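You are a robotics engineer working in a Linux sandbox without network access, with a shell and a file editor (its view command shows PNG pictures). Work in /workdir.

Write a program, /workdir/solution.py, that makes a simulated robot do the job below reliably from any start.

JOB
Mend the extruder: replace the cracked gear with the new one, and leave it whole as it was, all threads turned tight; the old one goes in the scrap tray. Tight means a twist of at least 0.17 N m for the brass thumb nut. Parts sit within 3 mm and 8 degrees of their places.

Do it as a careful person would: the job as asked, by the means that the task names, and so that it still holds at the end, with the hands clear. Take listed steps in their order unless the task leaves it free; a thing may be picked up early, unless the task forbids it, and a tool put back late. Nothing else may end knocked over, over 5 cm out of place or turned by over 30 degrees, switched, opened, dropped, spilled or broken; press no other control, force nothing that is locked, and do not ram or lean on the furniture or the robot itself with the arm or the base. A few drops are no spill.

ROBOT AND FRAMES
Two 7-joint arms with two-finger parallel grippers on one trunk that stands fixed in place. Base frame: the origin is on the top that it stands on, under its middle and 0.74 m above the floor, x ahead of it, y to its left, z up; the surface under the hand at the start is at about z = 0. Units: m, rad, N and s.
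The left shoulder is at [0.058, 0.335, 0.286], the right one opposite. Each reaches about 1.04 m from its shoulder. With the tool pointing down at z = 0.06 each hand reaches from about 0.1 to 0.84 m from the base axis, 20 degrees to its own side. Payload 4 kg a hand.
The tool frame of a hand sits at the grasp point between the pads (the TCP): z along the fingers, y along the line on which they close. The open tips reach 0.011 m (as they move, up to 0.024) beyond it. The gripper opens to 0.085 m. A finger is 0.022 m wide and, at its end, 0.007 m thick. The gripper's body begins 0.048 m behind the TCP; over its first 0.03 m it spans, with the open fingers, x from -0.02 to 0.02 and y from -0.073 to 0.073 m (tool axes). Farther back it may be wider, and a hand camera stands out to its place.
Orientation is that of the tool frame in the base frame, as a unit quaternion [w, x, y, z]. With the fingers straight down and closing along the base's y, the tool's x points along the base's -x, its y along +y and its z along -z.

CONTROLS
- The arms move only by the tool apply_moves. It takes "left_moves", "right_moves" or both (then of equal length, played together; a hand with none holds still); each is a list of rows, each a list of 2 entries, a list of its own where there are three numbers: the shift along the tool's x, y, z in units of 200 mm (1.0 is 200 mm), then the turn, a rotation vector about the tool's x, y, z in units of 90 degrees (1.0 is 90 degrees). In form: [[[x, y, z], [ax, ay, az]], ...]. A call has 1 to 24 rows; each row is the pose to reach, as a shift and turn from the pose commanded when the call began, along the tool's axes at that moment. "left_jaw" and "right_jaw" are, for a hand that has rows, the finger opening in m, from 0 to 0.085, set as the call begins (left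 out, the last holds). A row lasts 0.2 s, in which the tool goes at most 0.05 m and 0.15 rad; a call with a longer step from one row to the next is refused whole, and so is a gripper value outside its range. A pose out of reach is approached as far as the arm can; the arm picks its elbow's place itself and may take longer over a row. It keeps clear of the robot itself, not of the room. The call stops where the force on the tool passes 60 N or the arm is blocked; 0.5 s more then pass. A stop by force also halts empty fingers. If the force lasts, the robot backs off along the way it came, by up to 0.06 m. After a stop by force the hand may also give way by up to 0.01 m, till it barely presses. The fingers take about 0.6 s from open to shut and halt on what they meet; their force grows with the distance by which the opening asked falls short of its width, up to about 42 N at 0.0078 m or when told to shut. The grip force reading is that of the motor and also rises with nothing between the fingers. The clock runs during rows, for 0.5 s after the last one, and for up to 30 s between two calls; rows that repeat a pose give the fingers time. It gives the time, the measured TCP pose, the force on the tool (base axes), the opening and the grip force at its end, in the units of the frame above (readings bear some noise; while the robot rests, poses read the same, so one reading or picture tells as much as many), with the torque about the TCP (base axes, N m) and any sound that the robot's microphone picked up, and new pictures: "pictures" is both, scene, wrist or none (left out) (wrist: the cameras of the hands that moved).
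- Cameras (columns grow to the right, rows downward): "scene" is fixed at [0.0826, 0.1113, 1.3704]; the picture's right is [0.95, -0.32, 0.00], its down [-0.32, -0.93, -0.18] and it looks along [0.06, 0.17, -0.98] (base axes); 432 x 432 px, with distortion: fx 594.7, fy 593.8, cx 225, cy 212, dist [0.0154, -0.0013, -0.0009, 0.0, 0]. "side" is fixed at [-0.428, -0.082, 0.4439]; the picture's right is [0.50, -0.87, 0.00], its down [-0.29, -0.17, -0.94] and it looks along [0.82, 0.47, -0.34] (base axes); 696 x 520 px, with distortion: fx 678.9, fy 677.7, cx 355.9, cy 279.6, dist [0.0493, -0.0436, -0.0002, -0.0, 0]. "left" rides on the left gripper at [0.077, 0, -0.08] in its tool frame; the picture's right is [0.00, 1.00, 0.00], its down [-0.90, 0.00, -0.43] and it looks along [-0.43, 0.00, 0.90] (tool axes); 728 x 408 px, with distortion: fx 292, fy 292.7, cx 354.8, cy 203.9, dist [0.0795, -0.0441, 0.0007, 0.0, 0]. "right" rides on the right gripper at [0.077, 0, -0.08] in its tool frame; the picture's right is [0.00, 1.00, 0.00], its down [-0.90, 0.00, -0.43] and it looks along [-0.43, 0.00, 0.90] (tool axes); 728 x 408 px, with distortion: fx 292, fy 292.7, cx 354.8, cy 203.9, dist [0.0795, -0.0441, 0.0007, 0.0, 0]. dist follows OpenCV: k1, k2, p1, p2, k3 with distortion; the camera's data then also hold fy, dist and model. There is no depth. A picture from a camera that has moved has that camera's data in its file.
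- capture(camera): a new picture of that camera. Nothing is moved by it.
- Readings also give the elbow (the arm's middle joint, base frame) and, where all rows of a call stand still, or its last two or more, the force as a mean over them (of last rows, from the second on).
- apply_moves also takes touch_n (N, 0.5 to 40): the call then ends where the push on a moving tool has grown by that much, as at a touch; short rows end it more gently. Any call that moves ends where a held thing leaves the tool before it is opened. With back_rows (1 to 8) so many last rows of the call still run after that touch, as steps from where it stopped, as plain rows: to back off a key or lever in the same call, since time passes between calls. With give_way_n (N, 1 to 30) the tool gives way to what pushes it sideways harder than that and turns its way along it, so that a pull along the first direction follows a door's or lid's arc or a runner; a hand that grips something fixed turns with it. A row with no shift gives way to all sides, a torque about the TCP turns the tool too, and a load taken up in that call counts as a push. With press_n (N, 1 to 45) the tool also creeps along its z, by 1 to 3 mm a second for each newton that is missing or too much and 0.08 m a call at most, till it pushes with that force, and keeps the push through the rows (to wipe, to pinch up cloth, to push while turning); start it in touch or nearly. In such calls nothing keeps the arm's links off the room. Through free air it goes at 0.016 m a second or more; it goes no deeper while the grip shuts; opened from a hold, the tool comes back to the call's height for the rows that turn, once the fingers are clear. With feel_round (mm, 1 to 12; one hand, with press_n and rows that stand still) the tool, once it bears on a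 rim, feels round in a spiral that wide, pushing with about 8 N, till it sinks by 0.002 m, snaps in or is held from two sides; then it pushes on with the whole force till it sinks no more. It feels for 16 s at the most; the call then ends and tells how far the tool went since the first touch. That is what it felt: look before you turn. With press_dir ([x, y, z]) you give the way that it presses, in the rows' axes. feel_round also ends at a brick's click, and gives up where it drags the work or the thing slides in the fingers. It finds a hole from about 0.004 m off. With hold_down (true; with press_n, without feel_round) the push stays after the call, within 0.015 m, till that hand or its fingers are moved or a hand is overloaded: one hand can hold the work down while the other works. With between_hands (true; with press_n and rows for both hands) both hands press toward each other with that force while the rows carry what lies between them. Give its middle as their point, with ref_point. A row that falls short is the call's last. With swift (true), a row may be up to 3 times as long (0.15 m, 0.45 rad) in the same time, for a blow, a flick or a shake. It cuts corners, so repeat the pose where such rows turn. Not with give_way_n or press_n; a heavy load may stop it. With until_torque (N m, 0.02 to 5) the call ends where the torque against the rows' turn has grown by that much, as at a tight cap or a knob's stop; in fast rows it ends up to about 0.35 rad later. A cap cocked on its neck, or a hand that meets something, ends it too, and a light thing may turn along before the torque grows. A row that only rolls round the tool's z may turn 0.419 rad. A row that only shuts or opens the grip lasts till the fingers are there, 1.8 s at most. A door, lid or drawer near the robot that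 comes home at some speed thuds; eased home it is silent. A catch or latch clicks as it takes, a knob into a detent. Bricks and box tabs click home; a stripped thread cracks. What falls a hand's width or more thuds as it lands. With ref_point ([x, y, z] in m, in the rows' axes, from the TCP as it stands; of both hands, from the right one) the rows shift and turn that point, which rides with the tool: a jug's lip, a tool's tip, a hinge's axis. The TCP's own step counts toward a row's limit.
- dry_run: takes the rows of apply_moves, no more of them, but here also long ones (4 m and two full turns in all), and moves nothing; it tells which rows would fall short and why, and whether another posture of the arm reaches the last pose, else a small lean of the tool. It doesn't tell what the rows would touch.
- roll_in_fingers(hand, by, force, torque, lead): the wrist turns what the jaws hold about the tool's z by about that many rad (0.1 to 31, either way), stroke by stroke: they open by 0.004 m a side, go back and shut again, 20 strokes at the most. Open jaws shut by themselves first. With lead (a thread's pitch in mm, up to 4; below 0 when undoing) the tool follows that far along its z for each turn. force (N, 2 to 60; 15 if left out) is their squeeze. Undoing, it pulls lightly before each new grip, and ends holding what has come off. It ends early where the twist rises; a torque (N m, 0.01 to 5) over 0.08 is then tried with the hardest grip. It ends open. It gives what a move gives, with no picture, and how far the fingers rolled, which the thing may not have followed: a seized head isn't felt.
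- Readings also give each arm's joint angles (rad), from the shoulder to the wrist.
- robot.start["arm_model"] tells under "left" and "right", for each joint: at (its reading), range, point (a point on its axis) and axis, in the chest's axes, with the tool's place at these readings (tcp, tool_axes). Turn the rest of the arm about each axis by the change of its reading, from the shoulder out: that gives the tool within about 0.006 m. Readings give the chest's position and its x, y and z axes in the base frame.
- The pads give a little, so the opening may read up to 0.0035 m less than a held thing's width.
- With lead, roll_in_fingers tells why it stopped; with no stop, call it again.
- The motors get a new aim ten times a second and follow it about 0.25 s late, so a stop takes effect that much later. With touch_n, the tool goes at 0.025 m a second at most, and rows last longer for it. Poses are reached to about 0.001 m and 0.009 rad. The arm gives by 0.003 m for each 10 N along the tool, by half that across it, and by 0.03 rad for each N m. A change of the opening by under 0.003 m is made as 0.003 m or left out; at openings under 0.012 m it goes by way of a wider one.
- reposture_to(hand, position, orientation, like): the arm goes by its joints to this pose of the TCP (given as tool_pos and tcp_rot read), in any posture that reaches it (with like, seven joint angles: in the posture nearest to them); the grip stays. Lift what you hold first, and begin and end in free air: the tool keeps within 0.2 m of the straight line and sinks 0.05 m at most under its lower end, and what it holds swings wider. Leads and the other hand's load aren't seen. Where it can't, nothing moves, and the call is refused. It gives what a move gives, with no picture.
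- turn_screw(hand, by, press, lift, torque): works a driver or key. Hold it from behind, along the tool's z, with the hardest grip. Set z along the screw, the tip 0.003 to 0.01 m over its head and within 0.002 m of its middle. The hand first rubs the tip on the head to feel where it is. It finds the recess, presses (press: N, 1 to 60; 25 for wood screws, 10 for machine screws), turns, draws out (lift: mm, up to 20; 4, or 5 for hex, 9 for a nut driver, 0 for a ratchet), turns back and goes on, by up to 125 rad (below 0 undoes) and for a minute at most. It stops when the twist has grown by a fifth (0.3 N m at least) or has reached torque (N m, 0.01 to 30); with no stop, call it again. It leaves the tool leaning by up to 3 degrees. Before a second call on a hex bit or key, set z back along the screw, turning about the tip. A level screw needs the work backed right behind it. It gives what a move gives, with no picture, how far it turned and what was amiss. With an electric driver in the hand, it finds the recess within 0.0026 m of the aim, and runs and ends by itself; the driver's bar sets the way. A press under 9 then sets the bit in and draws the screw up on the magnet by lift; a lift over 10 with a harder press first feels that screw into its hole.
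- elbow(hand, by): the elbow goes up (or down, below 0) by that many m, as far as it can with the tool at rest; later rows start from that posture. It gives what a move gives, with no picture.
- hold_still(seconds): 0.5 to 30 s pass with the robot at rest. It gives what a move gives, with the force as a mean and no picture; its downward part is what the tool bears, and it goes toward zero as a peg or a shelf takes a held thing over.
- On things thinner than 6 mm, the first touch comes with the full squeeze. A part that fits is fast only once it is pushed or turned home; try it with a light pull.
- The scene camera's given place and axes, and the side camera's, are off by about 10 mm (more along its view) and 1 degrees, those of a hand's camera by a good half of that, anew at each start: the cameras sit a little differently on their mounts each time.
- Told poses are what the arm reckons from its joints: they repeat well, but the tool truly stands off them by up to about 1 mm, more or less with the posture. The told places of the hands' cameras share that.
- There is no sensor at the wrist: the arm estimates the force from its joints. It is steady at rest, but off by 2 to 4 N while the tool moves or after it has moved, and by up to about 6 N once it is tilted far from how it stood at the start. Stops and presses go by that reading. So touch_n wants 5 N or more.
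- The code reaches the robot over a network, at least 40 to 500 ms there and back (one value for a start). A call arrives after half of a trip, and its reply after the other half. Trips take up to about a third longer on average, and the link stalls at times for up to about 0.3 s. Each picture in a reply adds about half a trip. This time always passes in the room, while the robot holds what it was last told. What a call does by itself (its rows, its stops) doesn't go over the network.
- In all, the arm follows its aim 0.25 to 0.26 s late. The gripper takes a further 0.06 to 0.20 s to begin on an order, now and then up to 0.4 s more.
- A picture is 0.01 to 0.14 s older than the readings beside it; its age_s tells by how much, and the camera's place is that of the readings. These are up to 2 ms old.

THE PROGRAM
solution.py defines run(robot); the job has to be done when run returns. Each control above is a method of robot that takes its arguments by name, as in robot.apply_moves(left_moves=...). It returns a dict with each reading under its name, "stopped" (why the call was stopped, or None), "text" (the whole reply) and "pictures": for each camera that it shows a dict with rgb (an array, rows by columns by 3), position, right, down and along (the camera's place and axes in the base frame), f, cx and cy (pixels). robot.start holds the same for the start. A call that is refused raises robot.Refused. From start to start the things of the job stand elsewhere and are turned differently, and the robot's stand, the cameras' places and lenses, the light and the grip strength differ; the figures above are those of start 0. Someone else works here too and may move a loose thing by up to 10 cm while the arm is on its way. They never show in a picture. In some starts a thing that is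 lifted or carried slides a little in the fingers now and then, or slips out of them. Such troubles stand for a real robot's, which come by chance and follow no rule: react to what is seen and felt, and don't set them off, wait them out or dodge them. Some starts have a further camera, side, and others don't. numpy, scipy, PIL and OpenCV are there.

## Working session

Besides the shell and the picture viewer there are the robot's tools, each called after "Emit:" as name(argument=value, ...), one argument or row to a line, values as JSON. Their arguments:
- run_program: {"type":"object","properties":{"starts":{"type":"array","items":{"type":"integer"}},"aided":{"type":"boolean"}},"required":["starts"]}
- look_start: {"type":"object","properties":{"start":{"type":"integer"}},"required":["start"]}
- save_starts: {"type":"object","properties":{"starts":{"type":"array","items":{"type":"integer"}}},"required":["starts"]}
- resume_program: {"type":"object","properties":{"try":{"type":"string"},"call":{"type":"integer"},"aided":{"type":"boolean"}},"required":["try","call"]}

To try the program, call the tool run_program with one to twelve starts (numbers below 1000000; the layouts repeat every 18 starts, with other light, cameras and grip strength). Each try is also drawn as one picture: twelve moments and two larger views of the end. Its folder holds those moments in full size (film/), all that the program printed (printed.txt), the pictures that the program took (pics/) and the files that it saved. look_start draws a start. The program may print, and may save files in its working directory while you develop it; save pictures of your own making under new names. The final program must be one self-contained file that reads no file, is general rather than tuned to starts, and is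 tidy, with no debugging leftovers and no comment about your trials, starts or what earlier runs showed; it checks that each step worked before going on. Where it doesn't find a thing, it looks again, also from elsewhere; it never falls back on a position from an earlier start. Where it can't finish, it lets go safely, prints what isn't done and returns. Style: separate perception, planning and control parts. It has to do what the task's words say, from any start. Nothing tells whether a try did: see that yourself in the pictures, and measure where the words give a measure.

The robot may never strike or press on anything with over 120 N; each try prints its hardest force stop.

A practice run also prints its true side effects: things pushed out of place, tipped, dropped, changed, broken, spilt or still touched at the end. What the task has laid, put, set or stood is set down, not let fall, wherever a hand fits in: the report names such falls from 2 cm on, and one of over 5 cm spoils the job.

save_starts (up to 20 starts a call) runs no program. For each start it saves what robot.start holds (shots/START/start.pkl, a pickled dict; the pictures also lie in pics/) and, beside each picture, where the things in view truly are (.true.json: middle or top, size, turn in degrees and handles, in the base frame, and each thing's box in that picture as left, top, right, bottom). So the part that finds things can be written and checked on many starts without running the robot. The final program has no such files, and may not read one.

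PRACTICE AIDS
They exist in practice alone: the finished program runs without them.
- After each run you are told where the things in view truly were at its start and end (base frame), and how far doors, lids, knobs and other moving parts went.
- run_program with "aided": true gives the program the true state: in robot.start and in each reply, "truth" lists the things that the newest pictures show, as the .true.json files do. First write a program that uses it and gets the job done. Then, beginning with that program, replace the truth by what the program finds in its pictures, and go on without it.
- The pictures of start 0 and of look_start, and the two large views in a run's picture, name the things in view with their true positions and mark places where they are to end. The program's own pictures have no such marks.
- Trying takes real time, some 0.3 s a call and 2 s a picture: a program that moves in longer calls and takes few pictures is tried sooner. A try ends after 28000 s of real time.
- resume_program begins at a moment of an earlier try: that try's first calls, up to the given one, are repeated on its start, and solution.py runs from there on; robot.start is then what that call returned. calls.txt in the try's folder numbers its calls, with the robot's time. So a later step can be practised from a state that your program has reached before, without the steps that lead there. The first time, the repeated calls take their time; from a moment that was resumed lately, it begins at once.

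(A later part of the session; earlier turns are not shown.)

```bash
cd /workdir && cat src/p7_job.py; cat dev/shim.py dev/drop.py
```

```text
# =============================================================================
# Control: turning a nut
# =============================================================================

MOST_TWIST = 0.55
"""The twist, in N m, at which tightening ends even if the pads do not slide."""
LIGHT_GRIP = NUT.width - 0.002
PULL = 0.003


class Winder:
    """Turns a nut on its stud, stroke by stroke. `base` follows the middle of the nut's underside."""

    def __init__(self, arm, stroke, base):
        self.arm, self.stroke, self.base = arm, stroke, base
        self.thread = 0.0

    @property
    def width(self):
        return self.stroke.high - self.stroke.low

    @property
    def middle(self):
        return (self.stroke.low + self.stroke.high) / 2

    def stance(self, yaw, rise=0.0):
        return grip_stance(NUT, self.base + rise * UP, yaw, self.stroke.lean)

    def arc(self, start, end, rise=0.0, step=None):
        """The stances that take the fingers round the nut from one yaw to another."""
        count = int(abs(end - start) / (step or (0.14 if abs(self.stroke.lean) > DEGREE else 0.4))) + 1
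        return [self.stance(start + share * (end - start), share * rise) for share in np.arange(1, count + 1) / count]

    def try_out(self):
        """Narrows the stroke to what the arm can do, with a margin; returns whether enough is left."""
        margin, middle = 5 * DEGREE, self.middle
        ends = [self.stroke.low - margin, self.stroke.high + margin]
        for k, lift in itertools.product((0, 1), (0, 0.018)):
            stances = raised(np.array([self.stance(middle), *self.arc(middle, ends[k], step=5 * DEGREE)]), lift)
            short = self.arm.first_shortfall(stances)
            ends[k] = stances[-1 if short is None else max(short - 1, 0), 3]
        self.stroke.low, self.stroke.high = ends[0] + margin, ends[1] - margin
        return self.width > 1.5 * FLUTE

    def come_down(self):
        for _ in range(3):
            if self.arm.descend(self.stance(self.middle)) < 0.002:
                return
            self.arm.go([self.stance(self.middle, 0.02)])
        raise Trouble("the fingers do not get round the nut")

    def play(self, stances, jaw, **options):
        """Plays a stroke. If the arm does not get to its end, later ones are shorter."""
        stopped = self.arm.move(stances, jaw, **options) or ""
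        reached = self.arm.stance[3]
        if not stopped and stances[-1][3] > reached + 3 * DEGREE:
            self.stroke.high = reached - 2 * DEGREE
        if not stopped and stances[-1][3] < reached - 3 * DEGREE:
            self.stroke.low = reached + 2 * DEGREE
        if "passed its limit" in stopped or self.width < FLUTE:
            raise Blocked("the fingers could not go round the nut")
        return stopped

    def swing(self, yaw):
        """Lets go of the nut and turns the open fingers round it."""
        here = self.arm.aim[3]
        self.play([self.stance(here)] * 3 + self.arc(here, yaw), NUT.width + FINGER_ROOM, strained=True)
        end = self.stance(np.clip(yaw, self.stroke.low, self.stroke.high))
        if not self.arm.is_at(end, 0.002):
            self.arm.go([end])

    def wind(self, sense, jaw, pull=False):
        """One stroke: off if `sense` is 1, on if it is -1. Returns whether the nut then follows a light pull."""
        self.swing(self.stroke.low if sense > 0 else self.stroke.high)
        start, end = (self.stroke.low, self.stroke.high)[::sense]
        rise = np.clip(self.base[2] + PITCH * (end - start) / FULL_TURN, NUT_TIGHT, NUT_LOOSE + 0.001) - self.base[2]
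        stances = [self.stance(start)] * 3 + self.arc(start, end, rise) + [self.stance(end, rise + PULL)] * 2 * pull
        self.play(stances, jaw)
        if not self.arm.holds(NUT.width):
            self.arm.fumbled = True
            raise Dropped("the nut is not between the fingers")
        self.base = self.base + rise * UP
        return pull and stances[-1][2] - self.arm.stance[2] < PULL / 2

    def unscrew(self, nut):
        """Turns the nut till it comes off, and lifts it clear. The first time, that tells its thread's length."""
        arm, turned = self.arm, 0.0
        self.come_down()
        while turned < 12 * FULL_TURN:
            turned += self.width
            if not self.wind(1, SHUT, pull=bool(turned + self.thread > 3 * FULL_TURN)):
                continue
            nut.frame = Frame.upright(self.base + PULL * UP)
            arm.take_measured(nut)
            known, self.thread = self.thread, self.thread or turned
            if arm.ease_up(0.009):
                arm.move(raised(np.array(self.arc(self.stroke.high, self.middle)), 0.012))
                arm.go([raised(arm.stance, 0.02)])
                return arm
            self.thread = known
            arm.release()
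        raise Trouble("the nut does not come off")

    def catch(self):
        """Turns the loose nut till its thread holds against a pull; returns how far that surely has gone."""
        turned = 0.0
        for _ in range(int(6 * FULL_TURN / self.width)):
            turned += self.width
            if self.wind(-1, LIGHT_GRIP, pull=bool(turned > FULL_TURN)):
                self.base, turned = np.r_[self.base[:2], NUT_LOOSE], FULL_TURN / 2
            elif turned > FULL_TURN:
                return turned
        raise Trouble("the nut does not catch on its thread")

    def screw_on(self):
        self.come_down()
        turned, stalls = self.catch(), 0
        while stalls < 2:
            if turned > self.thread + 4 * FULL_TURN:
                raise Trouble("the nut does not get tight")
            if not stalls:
                turned += self.width
                self.wind(-1, LIGHT_GRIP)
            if turned >= self.thread:
                stalls = stalls + 1 if self.tighten() else 0
        self.swing(self.middle)
        self.arm.go([raised(self.arm.stance, 0.03)])

    def tighten(self):
        """Turns the nut on by a flute and a half with the hardest grip, and returns whether it has stalled.

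        These pads slide round the nut only at about 0.4 N m, so one that is seen to stand still is tight."""
        arm, start = self.arm, self.middle + 0.75 * FLUTE
        self.swing(start)
        before = arm.look()
        arm.set_jaw(SHUT)
        stances = self.arc(start, start - 1.5 * FLUTE, step=5 * DEGREE)
        stopped = self.play(stances, None, strained=True, until_torque=MOST_TWIST)
        gripped = arm.holds(NUT.width)
        arm.set_jaw(NUT.width + FINGER_ROOM, strained=True)
        self.swing(start)
        return gripped and (stillness(before, arm.look(), self.base) > 0.5 or "torque" in stopped)


# =============================================================================
# Control: the repair
# =============================================================================

class Repair(Workbench):
    def __init__(self, robot):
        super().__init__(robot)
        self.worker = self.new_gear = self.old_gear = self.bridge = None
        self.nuts, self.winders = [], {}

    def steps(self):
        return [("finding the parts", self.survey),
                ("taking the first nut off", lambda: self.take_nut_off(0)),
                ("taking the second nut off", lambda: self.take_nut_off(1)),
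                ("taking the bridge off", self.take_bridge_off),
                ("scrapping the cracked gear", self.scrap_old_gear),
                ("fitting the new gear", self.fit_new_gear),
                ("fitting the bridge", self.fit_bridge),
                ("tightening the second nut", lambda: self.put_nut_on(1)),
                ("tightening the first nut", lambda: self.put_nut_on(0))]

    def seat(self, x, z):
        return self.extruder.frame.nudged([x, 0, z, 0, 0, 0])

    def assembly(self):
        """The extruder and the parts that are on it."""
        return [thing for thing in self.standing() if thing is self.extruder or thing.frame.origin[2] > 0.03]

    # ---- finding the parts ----

    def survey(self):
        for arm in self.arms.values():
            arm.go([arm.rest])
        self.extruder = self.discover(EXTRUDER)
        for arm in self.arms.values():
            away = arm.shoulder - self.extruder.frame.origin
            if np.hypot(*away[:2]) < 0.35:
                arm.rest[:2] = (arm.shoulder + 0.48 * heading(np.clip(bearing(away), -np.pi / 2, np.pi / 2)))[:2]
        self.remap()
        arm = self.worker = self.nearest_arm(self.extruder.frame.origin)
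        for _ in range(3):
            self.ready(arm)
            self.overview()
            view = self.look_at(arm, self.extruder.frame.origin, ABOVE_ALL)
            found = self.spot(view, self.extruder, (0.1,))
            if found is None:
                self.hunt(self.extruder)
                continue
            self.extruder.frame = Frame.upright(found.frame.origin * [1, 1, 0], found.frame.yaw)
            self.overview()
            self.map_surroundings()
            views = self.calibrate_on(arm, self.extruder, view, found)
            if views:
                break
        else:
            raise Trouble("the extruder could not be measured")
        self.map_surroundings(views)
        self.new_gear = self.discover(NEW_GEAR)
        self.tray = self.discover(TRAY)
        self.remap()
        for view in views:
            self.planner.space.absorb(view, self.standing())
        self.nuts = [self.add(NUT, self.seat(x, NUT_TIGHT)) for x in STUD_X]
        self.bridge = self.add(BRIDGE, self.seat(0, PLATE_TOP))
        self.old_gear = self.add(OLD_GEAR, self.seat(SHAFT_X, GEAR_SEAT))

    def discover(self, part):
        frame = self.spot_from_above(self.overviews[::-1] or [self.overview()], part)
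        if frame is None:
            sought = Thing(part, Frame.upright(BENCH_MIDDLE))
            if not self.hunt(sought):
                raise Trouble(f"the {part.name} is nowhere to be seen")
            frame = sought.frame
        return self.add(part, frame)

    def map_surroundings(self, views=()):
        """Shifts the scene camera so that it shows the extruder where the hand's camera has found it, and maps the bench."""
        origin = self.extruder.frame.origin
        best = best_of(search(view, EXTRUDER, origin, 0.06) for view in self.overviews)
        if best.score > EXTRUDER.doubt:
            self.overhead.mount[:3] += self.overviews[0].told.axes.T @ (origin - best.frame.origin)
        self.planner.things = [self.extruder]
        frame = self.spot_from_above(self.overviews, LEAFLET)
        if frame:
            closer = [locate(view, LEAFLET, frame.origin, 0.03) for view in views]
            self.add(LEAFLET, best_of([Sighting(frame, 0.0), *filter(None, closer)]).frame)
        self.remap()

    # ---- taking apart ----

    def take_off(self, thing, seat, lift, stow):
        """Lifts a part from its seat and stows it, again if it slips back. It ends standing on the table or in the tray."""
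        for _ in range(6):
            with suppress(Dropped, Blocked):
                arm = lift()
                if stow(arm) or self.spot(arm.look(), thing, (0.02,)):
                    return
            if not self.recover(thing, seat):
                return
        raise Trouble(f"the {thing.part.name} keeps slipping back")

    def lift_off(self, thing, grips):
        """Takes a part off its pins and returns the arm that holds it."""
        seat = thing.frame.origin
        for _ in range(4):
            arm, grip = self.hover(thing, grips)
            if not thing.part.long:
                found = search(arm.look(), thing.part, seat, 0.003, on_table=False)
                thing.frame = Frame.upright(seat, found.frame.yaw)
            if not self.grasp(arm, thing, grip):
                continue
            top = raised(arm.stance, STUD_TOP + 0.015 - seat[2])
            if arm.ease_up(top[2] - arm.stance[2]):
                return arm
            arm.release()
            thing.frame = Frame.upright(seat, thing.frame.yaw)
            arm.go([top])
        raise Trouble(f"the {thing.part.name} does not come off")

    def reach_nut(self, index, z):
        """Brings the hand over a nut on its stud, and returns the winder for it."""
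        arm, base = self.worker, self.seat(STUD_X[index], z).origin
        known = [self.winders[index]] if index in self.winders else []
        strokes = [] if known else self.unhindered().strokes(arm.side, base, self.assembly())[:6]
        for winder in known + [Winder(arm, stroke, base) for stroke in strokes]:
            winder.base = base
            low = winder.stance(winder.middle)
            try:
                self.travel(arm, raised(low, 0.03), NUT.width + FINGER_ROOM, then=[low])
            except Blocked:
                continue
            if known or winder.try_out():
                self.winders[index] = winder
                return winder
        raise Trouble("no hand has room to turn the nut")

    def bridge_grips(self):
        return self.grips(BRIDGE, [(self.bridge.frame, self.assembly())], sides=[self.worker.side])

    def bridge_berth(self):
        """Points along the best place to put the bridge down, which the nuts are to leave free."""
        for grip in self.bridge_grips()[:1]:
            hold = Hold.plain(grip.side, BRIDGE, grip.lean, grip.yaws[0] - self.bridge.frame.yaw)
            found = self.planner.parking(self.bridge, [hold], self.extruder.frame.origin, grip.yaws[0])
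            if found:
                return list(found[0].outward([(x, 0, 0) for x in (-0.05, 0, 0.05)]))
        return []

    def take_nut_off(self, index):
        nut, berth = self.nuts[index], self.bridge_berth()
        self.take_off(nut, self.seat(STUD_X[index], NUT_LOOSE),
                      lambda: self.reach_nut(index, nut.frame.origin[2]).unscrew(nut), lambda arm: self.park(arm, shun=berth))

    def take_bridge_off(self):
        self.take_off(self.bridge, self.bridge.frame, lambda: self.lift_off(self.bridge, self.bridge_grips()), self.park)

    def scrap_old_gear(self):
        gear, sides = self.old_gear, [self.worker.side]
        seat = (gear.frame, self.assembly())
        plain = self.grips(gear.part, [seat], sides=sides)
        direct = [grip for grip in self.grips(gear.part, [seat, self.tray_floor()], sides=sides)
                  if grip.cost < plain[0].cost + 4]
        self.take_off(gear, gear.frame, lambda: self.lift_off(gear, direct + plain), self.discard)
        for _ in range(6):
            if self.scrapped(gear):
                return
            with suppress(Dropped, Blocked):
                arm, _ = self.fetch(gear, self.scrap_grips)
                if self.scrapped(gear) or (arm and self.discard(arm)):
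                    return
            self.recover(gear)
        raise Trouble("the cracked gear is not in the tray")

    def scrap_grips(self):
        """The grips on the cracked gear while it stands on the table; those that reach the tray come first."""
        gear, here = self.old_gear, (self.old_gear.frame, [self.old_gear])
< truncated lines 321-354 >
...its_at(arm.look(), thing.part, thing.frame):
                    return
            except (Dropped, Blocked):
                pass
            if self.recover(thing, seat):
                return
        raise Trouble(f"the {thing.part.name} does not go on")

    @staticmethod
    def feel_down(arm, gap, enough=0.0018):
        for radius in (3, 5):
            if gap() > enough:
                arm.press([arm.stance] * 2, 8, feel_round=radius)
        return gap() <= enough

    def mesh(self, arm, gap):
        """Feels the gear onto its shaft, then turns it by a tooth or so, till it drops in beside the pinion."""
        if not self.feel_down(arm, gap, 0.012):
            return False
        sense = 1 if arm.stance[3] < self.planner.facing(arm.side, arm.stance) else -1
        for _ in range(7):
            if gap() < 0.0018:
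                return True
            base = arm.frame.carry(arm.in_hand).origin
            turns = (1, 2, 3, 3, 3) if gap() > 0.007 else (0, 0, 0, 0, 0)
            arm.press([placing_stance(arm.in_hand, base, arm.stance[3] + sense * k * DEGREE) for k in turns], 5)
        return gap() < 0.0018

    def fit_new_gear(self):
        self.put_on(self.new_gear, self.seat(SHAFT_X, GEAR_SEAT), SHAFT_TOP, self.mesh)

    def fit_bridge(self):
        self.put_on(self.bridge, self.seat(0, PLATE_TOP), STUD_TOP, self.feel_down)

    def put_nut_on(self, index):
        nut, winder, seat = self.nuts[index], self.winders[index], self.seat(STUD_X[index], NUT_LOOSE)
        on_stud = False
        for _ in range(3):
            if not on_stud:
                self.put_on(nut, seat, STUD_TOP, self.feel_down, winder.middle, [winder.stroke.lean])
            try:
                self.reach_nut(index, NUT_LOOSE).screw_on()
            except Dropped:
                on_stud = self.recover(nut, seat)
                continue
            nut.frame = self.seat(STUD_X[index], NUT_TIGHT)
            return
        raise Trouble("the nut does not stay on its stud")

    # ---- ending ----

    def stand_down(self):
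        """Sets down whatever is held, and takes the hands away."""
        for arm in self.arms.values():
            try:
                if arm.load:
                    self.park(arm)
                elif arm.stance[2] < 0.125:
                    arm.set_jaw(max(arm.opening, NUT.width + FINGER_ROOM))
                    arm.go([raised(arm.stance, 0.03)])
                self.retire(arm)
            except Trouble as trouble:
                print(f"The {arm.side} hand stays where it is: {trouble}.")


def run(robot):
    repair = Repair(robot)
    steps = repair.steps()
    for done, (name, step) in enumerate(steps):
        try:
            step()
        except Trouble as trouble:
            print(f"Stopped while {name}: {trouble}.")
            print("Not done: " + ", ".join(name for name, _ in steps[done:]) + ".")
            break
        print(f"Done: {name}.")
    repair.stand_down()


# ---- dev shim ----
import pickle as _pickle, time as _time, sys as _sys, traceback as _tb
np.set_printoptions(precision=4, suppress=True, linewidth=200)
_S = dict(n=0, truth=[], pics=0, t0=_time.time())
import builtins as _bi
_LOG = open('log.txt', 'w', buffering=1)
def _log(*a):
    _bi.print(*a, file=_LOG)
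    if str(a[0]).strip().split(' ')[0] in ('TROUBLE', 'SAMPLE', 'real', 'INJECT', 'REFUSED', 'VERDICT') and 'no way there' not in str(a): _bi.print(('(%d) ' % _S['n'] + ' '.join(map(str, a)).strip())[:150])
def print(*a):
    _bi.print(*a, file=_LOG)
    if not str(a[0]).startswith('Done'): _bi.print(*a)
def _note_truth(r):
    if r.get('truth') or r.get('pictures'): _S['truth'] = r.get('truth') or []
def _where():
    f = _sys._getframe(2); names = []
    while f and len(names) < 9:
        if f.f_code.co_name not in ('<lambda>', 'run', '_run', 'inner', '<module>', 'move', 'act', 'take_route', 'picture', '_look2', '_tno2', '_fs2', 'first_shortfall', 'first_miss', '_mv2', '_rec2'): names.append(f.f_code.co_name)
        if f.f_code.co_name == 'run': break
        f = f.f_back
    return '<'.join(names[:3])
def _swing(r, h, R):
    sh = np.array([0.06, 0.33 if h == 'left' else -0.33, 0.286]); w = np.array(r[h + '_tool_pos']) - HAND_LENGTH * R[:, 2]
    return (np.array(r[h + '_elbow']) - sh) @ heading(bearing(w - sh) + np.pi / 2)
class _Robot:
    def __init__(s, r): s._r = r; s.start = r.start; s.Refused = r.Refused; _note_truth(r.start)
    def __getattr__(s, name):
        fn = getattr(s._r, name)
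        def call(**k):
            try: r = fn(**k)
            except s.Refused as e:
                _log('REFUSED', name, e, _where()); raise
            _S['n'] += 1; _note_truth(r)
            if name == 'capture':
                _S['pics'] += 1; _S['pic'] = r
                _log('#%d capture %s %s' % (_S['n'], k['camera'], _where()))
            elif name == 'dry_run':
                if 'every row' not in r['text']: _log('#%d dry %s | %s' % (_S['n'], _where(), r['text'][:230].replace('\n', ' ')))
            else:
                h = k.get('hand') or ('left' if 'left_moves' in k else 'right')
                rows = k.get(h + '_moves', []); o = {a: b for a, b in k.items() if not a.endswith('_moves') and a != 'press_dir'}
                q = r[h + '_tcp_rot']; R = Rotation.from_quat(np.roll(q, -1)).as_matrix(); st = stance_of(Frame(np.array(r[h + '_tool_pos']), R), 0)
                snd = [l for l in r['text'].split('\n') if 'sound' in l or 'heard' in l or 'sank' in l]
                _log('#%d t%.1f %s %s n%d %s p%s y%.1f l%.1f o%.4f g%.0f F%s q7 %.2f e%.2f %s %s' % (_S['n'], r['t'], h[0] if name == 'apply_moves' else name, _where(), len(rows), o or '', st[:3], st[3] / DEGREE, st[4] / DEGREE, r[h + '_opening'], r[h + '_gripper_force'], r[h + '_force'], r[h + '_joint angles'][6], _swing(r, h, R), ('STOP ' + r['stopped'].replace('stopped in ', '').replace(' (right hand)', '').split(';')[0].replace('the force on the tool changed by as much as was asked', 'touch')[:150]) if r['stopped'] else '', snd or ''))
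            return r
        return call
_NAMES = {'thumb nut': 'brass thumb nut', 'new gear': 'gear', 'extruder': 'idler bridge'}
def _err(part, frame):
    names = ['gear', 'cracked gear'] if part is GEAR else [_NAMES.get(part.name, part.name)]
    c = frame.outward([0, 0, part.size[2] / 2 if part is not EXTRUDER else 0.055])
    ts = [t for t in _S['truth'] if t['name'] in names and 'centre' in t]
    if not ts: return ''
    t = min(ts, key=lambda t: np.linalg.norm(c - t['centre']))
    return 'ERR %s yaw %.1f (true tilt %s)' % (((c - t['centre']) * 1000).round(1), wrap(frame.yaw - t['yaw'] * DEGREE, part.period or 1e-9) / DEGREE, t.get('tilt'))
_look = Arm.look
def _look2(self):
    v = _look(self); v.n, v.truth = _S['n'], _S['pic'].get('truth')
    _pickle.dump(dict(picture=_S['pic']['pictures'][self.side], truth=_S['pic'].get('truth'), hand=(v.hand.origin, v.hand.axes), opening=self.opening, mount=self.camera.mount.copy(), wood=self.camera.wood, calibrated=self.camera.calibrated,
                      in_hand=(self.in_hand.origin, self.in_hand.axes) if self.load else None, load=self.load.part.name if self.load else None), open('v%03d.pkl' % _S['n'], 'wb'))
    return v
Arm.look = _look2
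_search, _locate, _lih, _calibrate, _fit = search, locate, locate_in_hand, Calibration.finish, fit
def search(view, part, centre, reach, *a, **k):
    r = _search(view, part, centre, reach, *a, **k); _log('   search', part.name, 'reach', reach, 'score %.2f' % r.score, r.frame.origin, _err(part, r.frame) if view.hand is None or part is TRAY else ''); return r
def locate(view, part, *a, **k):
    r = _locate(view, part, *a, **k); _log('   locate', part.name, *(('%.2f' % r.score, r.frame.origin, _err(part, r.frame)) if r else ('NONE',))); return r
def locate_in_hand(view, part, in_hand):
    r = _lih(view, part, in_hand); ch = in_hand.relate(r.frame)
    _log('   in hand', part.name, '%.2f' % r.score, 'change', (ch.origin * 1000).round(1), 'tilt %.1f' % (ch.tilt / DEGREE), _err(part, view.hand.carry(r.frame))); return r
def _cal2(self):
    r = _calibrate(self); _log('   calibrate', r, len(self.views), (self.camera.mount * 1000).round(1), *((self.frame.origin, self.frame.yaw / DEGREE, _err(self.part, self.frame), np.round([share_on_edges(v, self.part, self.frame, e, 1.2) for v, e in self.edges.items()], 2)) if self.frame else ('NONE',))); return r
Calibration.finish = _cal2
def fit(view, part, frame, *a, **k):
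    r = _fit(view, part, frame, *a, **k)
    if _sys._getframe(1).f_code.co_name in ('take_measured', 'sits_at'): _log('   ' + _sys._getframe(1).f_code.co_name, part.name, '%.2f' % r.score, 'moved', ((r.frame.origin - frame.origin) * 1000).round(1), 'in hand', (view.hand.inward(r.frame.origin) * 1000).round(1), _err(part, r.frame))
    return r
_still = stillness
def stillness(before, after, base):
    r = _still(before, after, base)
    ys = [[t['yaw'] for t in v.truth or [] if 'nut' in t['name'] and level_distance(base, t['centre']) < 0.01] for v in (before, after)]
    _log('   still %.2f' % r, before.n, after.n, 'true', *ys); return r
_fs = Winder.try_out
def _fs2(self):
    r = _fs(self); s = self.stroke; _log('   stroke lean %.0f from %.0f to %.0f' % (s.lean / DEGREE, s.low / DEGREE, s.high / DEGREE)); return r
Winder.try_out = _fs2
_fp = find_posture
def find_posture(views, part, centres):
    r = _fp(views, part, centres)
    _log('   posture', part.name, '%.2f' % r.score, [v.n for v in views], r.frame.outward(part.middle), 'tilt %.0f' % (r.frame.tilt / DEGREE), 'low %.1f' % (1000 * part.lowest(r.frame)), _err(part, r.frame))
    _S.setdefault('post', []).append('%.2f/t%.0f/z%.0f' % (r.score, r.frame.tilt / DEGREE, 1000 * part.lowest(r.frame)))
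    _pickle.dump(dict(views=[v.n for v in views], part=part.name, centres=centres), open('q%03d.pkl' % _S['n'], 'wb')); return r
_ti = Trouble.__init__
def _ti2(self, *a):
    Exception.__init__(self, *a); _log('   TROUBLE', type(self).__name__, *a)
Trouble.__init__ = _ti2
import gzip as _gzip, io as _io
_PARTS = {p.name: p for p in (NUT, GEAR, NEW_GEAR, OLD_GEAR, BRIDGE, EXTRUDER, TRAY, LEAFLET)}
_CLASSES = (Repair, Link, Arm, Planner, Space, Camera, View, Thing, Frame, Stroke, Grip, Winder)
def _freeze(o, seen):
    if isinstance(o, Part): return ('part', o.name)
    if isinstance(o, _CLASSES):
        if id(o) in seen: return ('ref', id(o))
        seen.add(id(o)); d = {k: v for k, v in o.__dict__.items() if k not in ('robot', 'readings', 'cells')}
        if isinstance(o, Space): d.update(depth=None, elbow_room=None)
        return ('obj', type(o).__name__, id(o), {k: _freeze(v, seen) for k, v in d.items()})
    if isinstance(o, list): return ('list', [_freeze(v, seen) for v in o])
    if isinstance(o, dict): return ('dict', {k: _freeze(v, seen) for k, v in o.items()})
    return ('raw', o)
def _thaw(f, made):
    if f[0] == 'part': return _PARTS[f[1]]
    if f[0] == 'ref': return made[f[1]]
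    if f[0] == 'obj':
        cls = globals()[f[1]]; o = made[f[2]] = cls() if cls is Space else object.__new__(cls)
        for k, v in f[3].items(): o.__dict__[k] = _thaw(v, made)
        return o
    if f[0] == 'list': return [_thaw(v, made) for v in f[1]]
    if f[0] == 'dict': return {k: _thaw(v, made) for k, v in f[1].items()}
    return f[1]
RESUME = None
_steps, _init = Repair.steps, Repair.__init__
def _init2(self, robot):
    if not RESUME: return _init(self, robot)
    f = _pickle.load(_gzip.open('/workdir/runs/%s/state%d.gz' % RESUME)); robot.start.setdefault('arm_model', {s: dict(point=[[0.06, y, -0.128]]) for s, y in (('left', .33), ('right', -.33))})
    _init(self, robot); made = {f[2]: self}
    for k, v in f[3].items(): self.__dict__[k] = _thaw(v, made)
    self.link.robot, self.link.readings = robot, robot.start
def _steps2(self):
    def wrapped(k, step):
        def inner():
            if RESUME and k < RESUME[1]: return
            _log('=== step %d begins after call %d' % (k, _S['n']))
            if k: _pickle.dump(_freeze(self, set()), _gzip.open('state%d.gz' % k, 'wb', compresslevel=1))
            step()
        return inner
    return [(name, wrapped(k, step)) for k, (name, step) in enumerate(_steps(self))]
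Repair.steps, Repair.__init__ = _steps2, _init2
_run = run
def run(robot):
    try: _run(_Robot(robot))
    finally: _log('real %.0f s, cpu %.0f s, calls %d, pictures %d' % (_time.time() - _S['t0'], _time.process_time(), _S['n'], _S['pics']))
_tno = Repair.take_nut_off
def _tno2(self, index):
    if index == 0:
        _pickle.dump(dict(air=np.packbits(self.planner.space.air), bare=self.planner.space.bare, things=[(t.part.name, t.frame.origin, t.frame.yaw, t.in_the_way) for t in self.planner.things], mount=self.overhead.mount), open('space.pkl', 'wb'))
    return _tno(self, index)
Repair.take_nut_off = _tno2

_rec = Workbench.recover
def _rec2(self, thing, seat=None):
    n = _S['n']; _S['post'] = []
    try:
        r = _rec(self, thing, seat); _log('VERDICT recovered', thing.part.name, 'from', n, 'on seat' if r else '', *_S['post']); return r
    except Trouble:
        _log('VERDICT LOST', thing.part.name, 'from', n, *_S['post']); raise
Workbench.recover = _rec2

# ---- injected drops ----
DROP_P = 0.22
_mv = Arm.move
def _mv2(self, stances, jaw=None, strained=False, **o):
    names = []; f = _sys._getframe(1)
    while f: names.append(f.f_code.co_name); f = f.f_back
    rng = _S.setdefault('rng', np.random.default_rng(int(_time.time() * 1000) % 100000))
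    if self.load and names[0] == 'go' and _S.get(self.load.part.name, 0) < 2 and rng.random() < (0.03 if 'recover' in names else DROP_P * (2 if self.load.part is NEW_GEAR else 1)):
        _S[self.load.part.name] = _S.get(self.load.part.name, 0) + 1
        k = rng.integers(1, len(stances) + 1); name = self.load.part.name; side = self.side
        here = self.stance if k == 1 else stances[k - 2]
        _mv(self, list(stances[:k - 1]) + [here + rng.uniform(0.5, 1) * (stances[k - 1] - here)], jaw)
        rot = rng.uniform(-1, 1, 3) * [0.3, 0.6, 0] * (rng.random() < 0.6)
        rows = [[[0, 0, -0.1 * min(s * 3, 1) * bool(rot.any())], (rot * s / (np.pi / 2)).tolist()] for s in np.arange(1, 6) / 5]
        if self.link.first_shortfall(side, rows) is not None: rows = [[[0, 0, 0], [0, 0, 0]]]; rot = rot * 0
        back = self.stance
        self.link.act('apply_moves', **{side + '_moves': rows})
        _log('INJECT', name, self.frame.origin, (rot / DEGREE).round())
        for j in (self.held_width + 0.006, 0.0): self.link.act('apply_moves', **{side + '_moves': [[[0, 0, 0], [0, 0, 0]]], side + '_jaw': j})
        if rot.any(): self.link.act('apply_moves', **{side + '_moves': [[(np.array(r[0]) * s).tolist(), (np.array(r[1]) * s).tolist()] for r in rows_from(self.frame, [back]) for s in np.arange(1, 7) / 6]})
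        return _mv(self, [back], 0.0)
    return _mv(self, stances, jaw, strained, **o)
Arm.move = _mv2
```

```bash
cd /workdir && sed -n 315,360p src/p7_job.py; cat dev/lg.py dev/trk.py dev/see.py dev/mod.py dev/ed.py
```

```text
            self.recover(gear)
        raise Trouble("the cracked gear is not in the tray")

    def scrap_grips(self):
        """The grips on the cracked gear while it stands on the table; those that reach the tray come first."""
        gear, here = self.old_gear, (self.old_gear.frame, [self.old_gear])
        if self.scrapped(gear):
            return []
        return self.grips(gear.part, [here, self.tray_floor()])[:3] + self.grips(gear.part, [here])

    # ---- putting together ----

    def put_on(self, thing, seat, mouth, sink, yaw=None, leans=LEANS):
        """Brings a loose part onto its pins, whose tops are at `mouth`; `sink` works it down if it stops short."""
        depth = mouth - seat.origin[2]
        clear = max(depth + 0.012, EXTRUDER.size[2] + 0.015 - seat.origin[2])
        for attempt in range(8):
            try:
                arm, grip = self.fetch_for(thing, (seat, self.assembly()), DEGREE, sides=[self.worker.side], leans=leans)

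                def seated():
                    aim = grip.yaws[1] if yaw is None else yaw
                    if thing.part.long:
                        aim += wrap(seat.yaw + yaw_lead(arm.in_hand, grip.lean) - aim)
                    return placing_stance(arm.in_hand, seat.origin, aim)

                self.travel(arm, raised(seated(), clear), then=[seated()])
                if not arm.check_hold() and attempt % 3 < 2:
                    self.park(arm)
                    continue
                low = seated()
                arm.go([raised(low, depth + 0.006)])
                arm.descend(raised(low, -0.004))
                if not sink(arm, lambda: arm.stance[2] - low[2]) and arm.ease_up(low[2] + clear - arm.stance[2]):
                    self.park(arm)
                    continue
                arm.release()
                arm.go([raised(low, 0.03)])
                thing.frame = Frame.upright(seat.origin, thing.frame.yaw)
                if sits_at(arm.look(), thing.part, thing.frame):
                    return
            except (Dropped, Blocked):
                pass
            if self.recover(thing, seat):
                return
        raise Trouble(f"the {thing.part.name} does not go on")
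# lg.py RUN [from_call [to_call]] : compact log; 'q' as last arg = only notable lines
import sys,re
args=[a for a in sys.argv[1:] if a!='q']; quiet='q' in sys.argv
run=args[0]; lo=int(args[1]) if len(args)>1 else 0; hi=int(args[2]) if len(args)>2 else 1e9
n=0; winds=0; out=[]
import os
f='/workdir/runs/%s/log.txt'%run
for l in open(f if os.path.exists(f) else f.replace('log.txt','printed.txt')):
    l=l.rstrip(); m=re.match(r'#(\d+)',l)
    if m: n=int(m.group(1))
    if not lo<=n<=hi: continue
    if len(args)==1 and m and 'STOP' not in l and re.search(r' play<(swing<)?wind',l): winds+=' play<wind<' in l; continue
    if 'capture' in l or l.startswith('Done'): continue
    l=re.sub(r"\{'(left|right)_jaw': ([\d.]+)\}",r'j\2',l); l=re.sub(r' +',' ',l); l=l.replace("{'touch_n': 6} ",'').replace('(true tilt 0)','')
    if quiet:
        if m and not re.search(r'dry|press|feel|mesh|STOP(?! row \d+( \(left hand\))?: touch)|sound|heard',l): continue
        if re.match(r' search (?!scrap)',l) and 'reach 0.7' not in l: continue
        l=re.sub(r'\[[-\d. ]*\] (?=ERR|$)','',l)
        if not m and not l.startswith('==='): l='(%d)'%n+l
    if winds and (not quiet or l.startswith('===')): print('   ... %d winds'%winds); winds=0
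    print(l[:200])
# trk.py RUN name : true place of a thing through the saved views
import sys,glob,pickle
last=None
for f in sorted(glob.glob('/workdir/runs/%s/v*.pkl'%sys.argv[1])):
    d=pickle.load(open(f,'rb'))
    ts=[(t.get('centre'),t.get('yaw'),t.get('tilt')) for t in d['truth'] or [] if sys.argv[2] in t['name']]
    if ts and ts!=last: print(f[-7:-4],ts); last=ts
# see.py RUN N [N...] : crops of saved wrist views
import sys,pickle,cv2,numpy as np
run=sys.argv[1]; ims=[]
full='full' in sys.argv
for n in [a for a in sys.argv[2:] if a!='full']:
    d=pickle.load(open('/workdir/runs/%s/v%03d.pkl'%(run,int(n)),'rb')); im=np.asarray(d['picture']['rgb'])[:,:,::-1]
    im=im.copy() if full else cv2.resize(im[170:330,275:435],None,fx=3,fy=3,interpolation=cv2.INTER_CUBIC)
    cv2.putText(im,n,(5,20),0,.7,(0,0,255),2); ims.append(im)
cols=2 if full else 3
while len(ims)%cols: ims.append(np.zeros_like(ims[0]))
cv2.imwrite('/workdir/pics/m1.png',np.vstack([np.hstack(ims[i:i+cols]) for i in range(0,len(ims),cols)]))
import glob,sys,types,pickle,json,time
sys.path.insert(0,'/workdir/dev')
from util import load,truth
src=''.join(open(f).read() for f in sorted(glob.glob('/workdir/src/p*.py')))
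import os
open('/tmp/sol_dev%d'%os.getpid(),'w').write(src); os.replace('/tmp/sol_dev%d'%os.getpid(),'/tmp/sol_dev.py')
sys.path.insert(0,'/tmp'); sys.dont_write_bytecode=True
from sol_dev import *
import sol_dev
STARTS=[0,1,2,3,4,5,6,7,8,9,10,11,12,13,14,16,17]
def tr(i):
    T={}
    for t in truth(i):
        if t['name']=='tray': T.setdefault('scrap tray',dict(centre=t['top'],yaw=t['yaw']))
        else: T[t['name']]=t
    return T
CAM_IN_TOOL=Frame(np.array([0.077,0,-0.08]),np.array([[0,1,0],[-0.903,0,-0.429],[-0.429,0,0.903]]).T)
def hand_of(pic):
    axes=Rotation.from_matrix(np.array([pic['right'],pic['down'],pic['along']],float).T).as_matrix()
    return Frame(np.array(pic['position']),axes).carry(CAM_IN_TOOL.inverse())
def draw(view,items,scale=2,crop=None):
    im=cv2.resize(np.clip(view.rgb,0,255).astype(np.uint8)[:,:,::-1],None,fx=scale,fy=scale,interpolation=cv2.INTER_CUBIC)
    m=cv2.resize(view.clear,None,fx=scale,fy=scale,interpolation=cv2.INTER_NEAREST)
    cs,_=cv2.findContours(1-m,cv2.RETR_LIST,cv2.CHAIN_APPROX_SIMPLE); cv2.drawContours(im,cs,-1,(0,255,0),1)
    for part,frame in items:
        for u in view.project(frame.outward(part.rims[:,:3])):
            cv2.circle(im,tuple(np.round((u+.5)*scale-.5).astype(int).tolist()),1,(255,0,0),-1)
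    if crop: im=im[int(crop[1]*scale):int(crop[3]*scale),int(crop[0]*scale):int(crop[2]*scale)]
    return im
def sheet(ims,cols,name='m1'):
    ims=list(ims)
    while len(ims)%cols: ims.append(np.zeros_like(ims[0]))
    cv2.imwrite('/workdir/pics/%s.png'%name,np.vstack([np.hstack(ims[i:i+cols]) for i in range(0,len(ims),cols)]))
def saved(run,n):
    d=pickle.load(open('/workdir/runs/%s/v%03d.pkl'%(run,int(n)),'rb')); cam=Camera(); cam.mount=d['mount']; cam.wood=d['wood']; cam.calibrated=d['calibrated']
    v=View(d['picture'],cam,Frame(*d['hand']),d['opening']); return v,d
import gzip
np.set_printoptions(precision=4,suppress=True,linewidth=200)
def thaw(run,step):
    parts={p.name:p for p in (NUT,GEAR,NEW_GEAR,OLD_GEAR,BRIDGE,EXTRUDER,TRAY,LEAFLET)}; made={}
    def go(f):
        if f[0]=='part': return parts[f[1]]
        if f[0]=='ref': return made[f[1]]
        if f[0]=='obj':
            cls=getattr(sol_dev,f[1]); o=made[f[2]]=cls() if cls is Space else object.__new__(cls)
            for k,v in f[3].items(): o.__dict__[k]=go(v)
            return o
        if f[0]=='list': return [go(v) for v in f[1]]
        if f[0]=='dict': return {k:go(v) for k,v in f[1].items()}
        return f[1]
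    return go(pickle.load(gzip.open('/workdir/runs/%s/state%d.gz'%(run,step))))
def wire(view,part,frame,size=200):
    c=view.project(frame.outward(part.middle)); h=int(part.radius*1.7/view.pixel_size(frame.origin))+4; k=size/(2*h)
    M=np.float32([[k,0,size/2-k*c[0]],[0,k,size/2-k*c[1]]]); im=cv2.warpAffine(np.clip(view.rgb,0,255).astype(np.uint8)[:,:,::-1],M,(size,size),flags=cv2.INTER_CUBIC)
    hh=frame.inward(view.eye.origin)[2]
    for s in part.solids:
        for pts,col in ((s.corners,(255,0,0)),(s.mouths[int(hh>s.top)].reshape(-1,3),(0,0,255))):
            for u in view.project(frame.outward(pts)): cv2.circle(im,tuple(np.round((u-c)*k+size/2).astype(int).tolist()),1,col,-1)
    return im
def sub(s,old,new):
    assert s.count(old)==1,(s.count(old),old); return s.replace(old,new)
def span(s,a,b,new):
    i=s.index(a); j=s.index(b,i) if b else len(s); return s[:i]+new+s[j:]
import glob
class F:
    def __init__(f,k): f.p=glob.glob('/workdir/src/p%s_*.py'%k)[0] if isinstance(k,int) else k; f.s=open(f.p).read()
    def sub(f,a,b): f.s=sub(f.s,a,b); open(f.p,'w').write(f.s); return f
    def span(f,a,b,c): f.s=span(f.s,a,b,c); open(f.p,'w').write(f.s); return f
```

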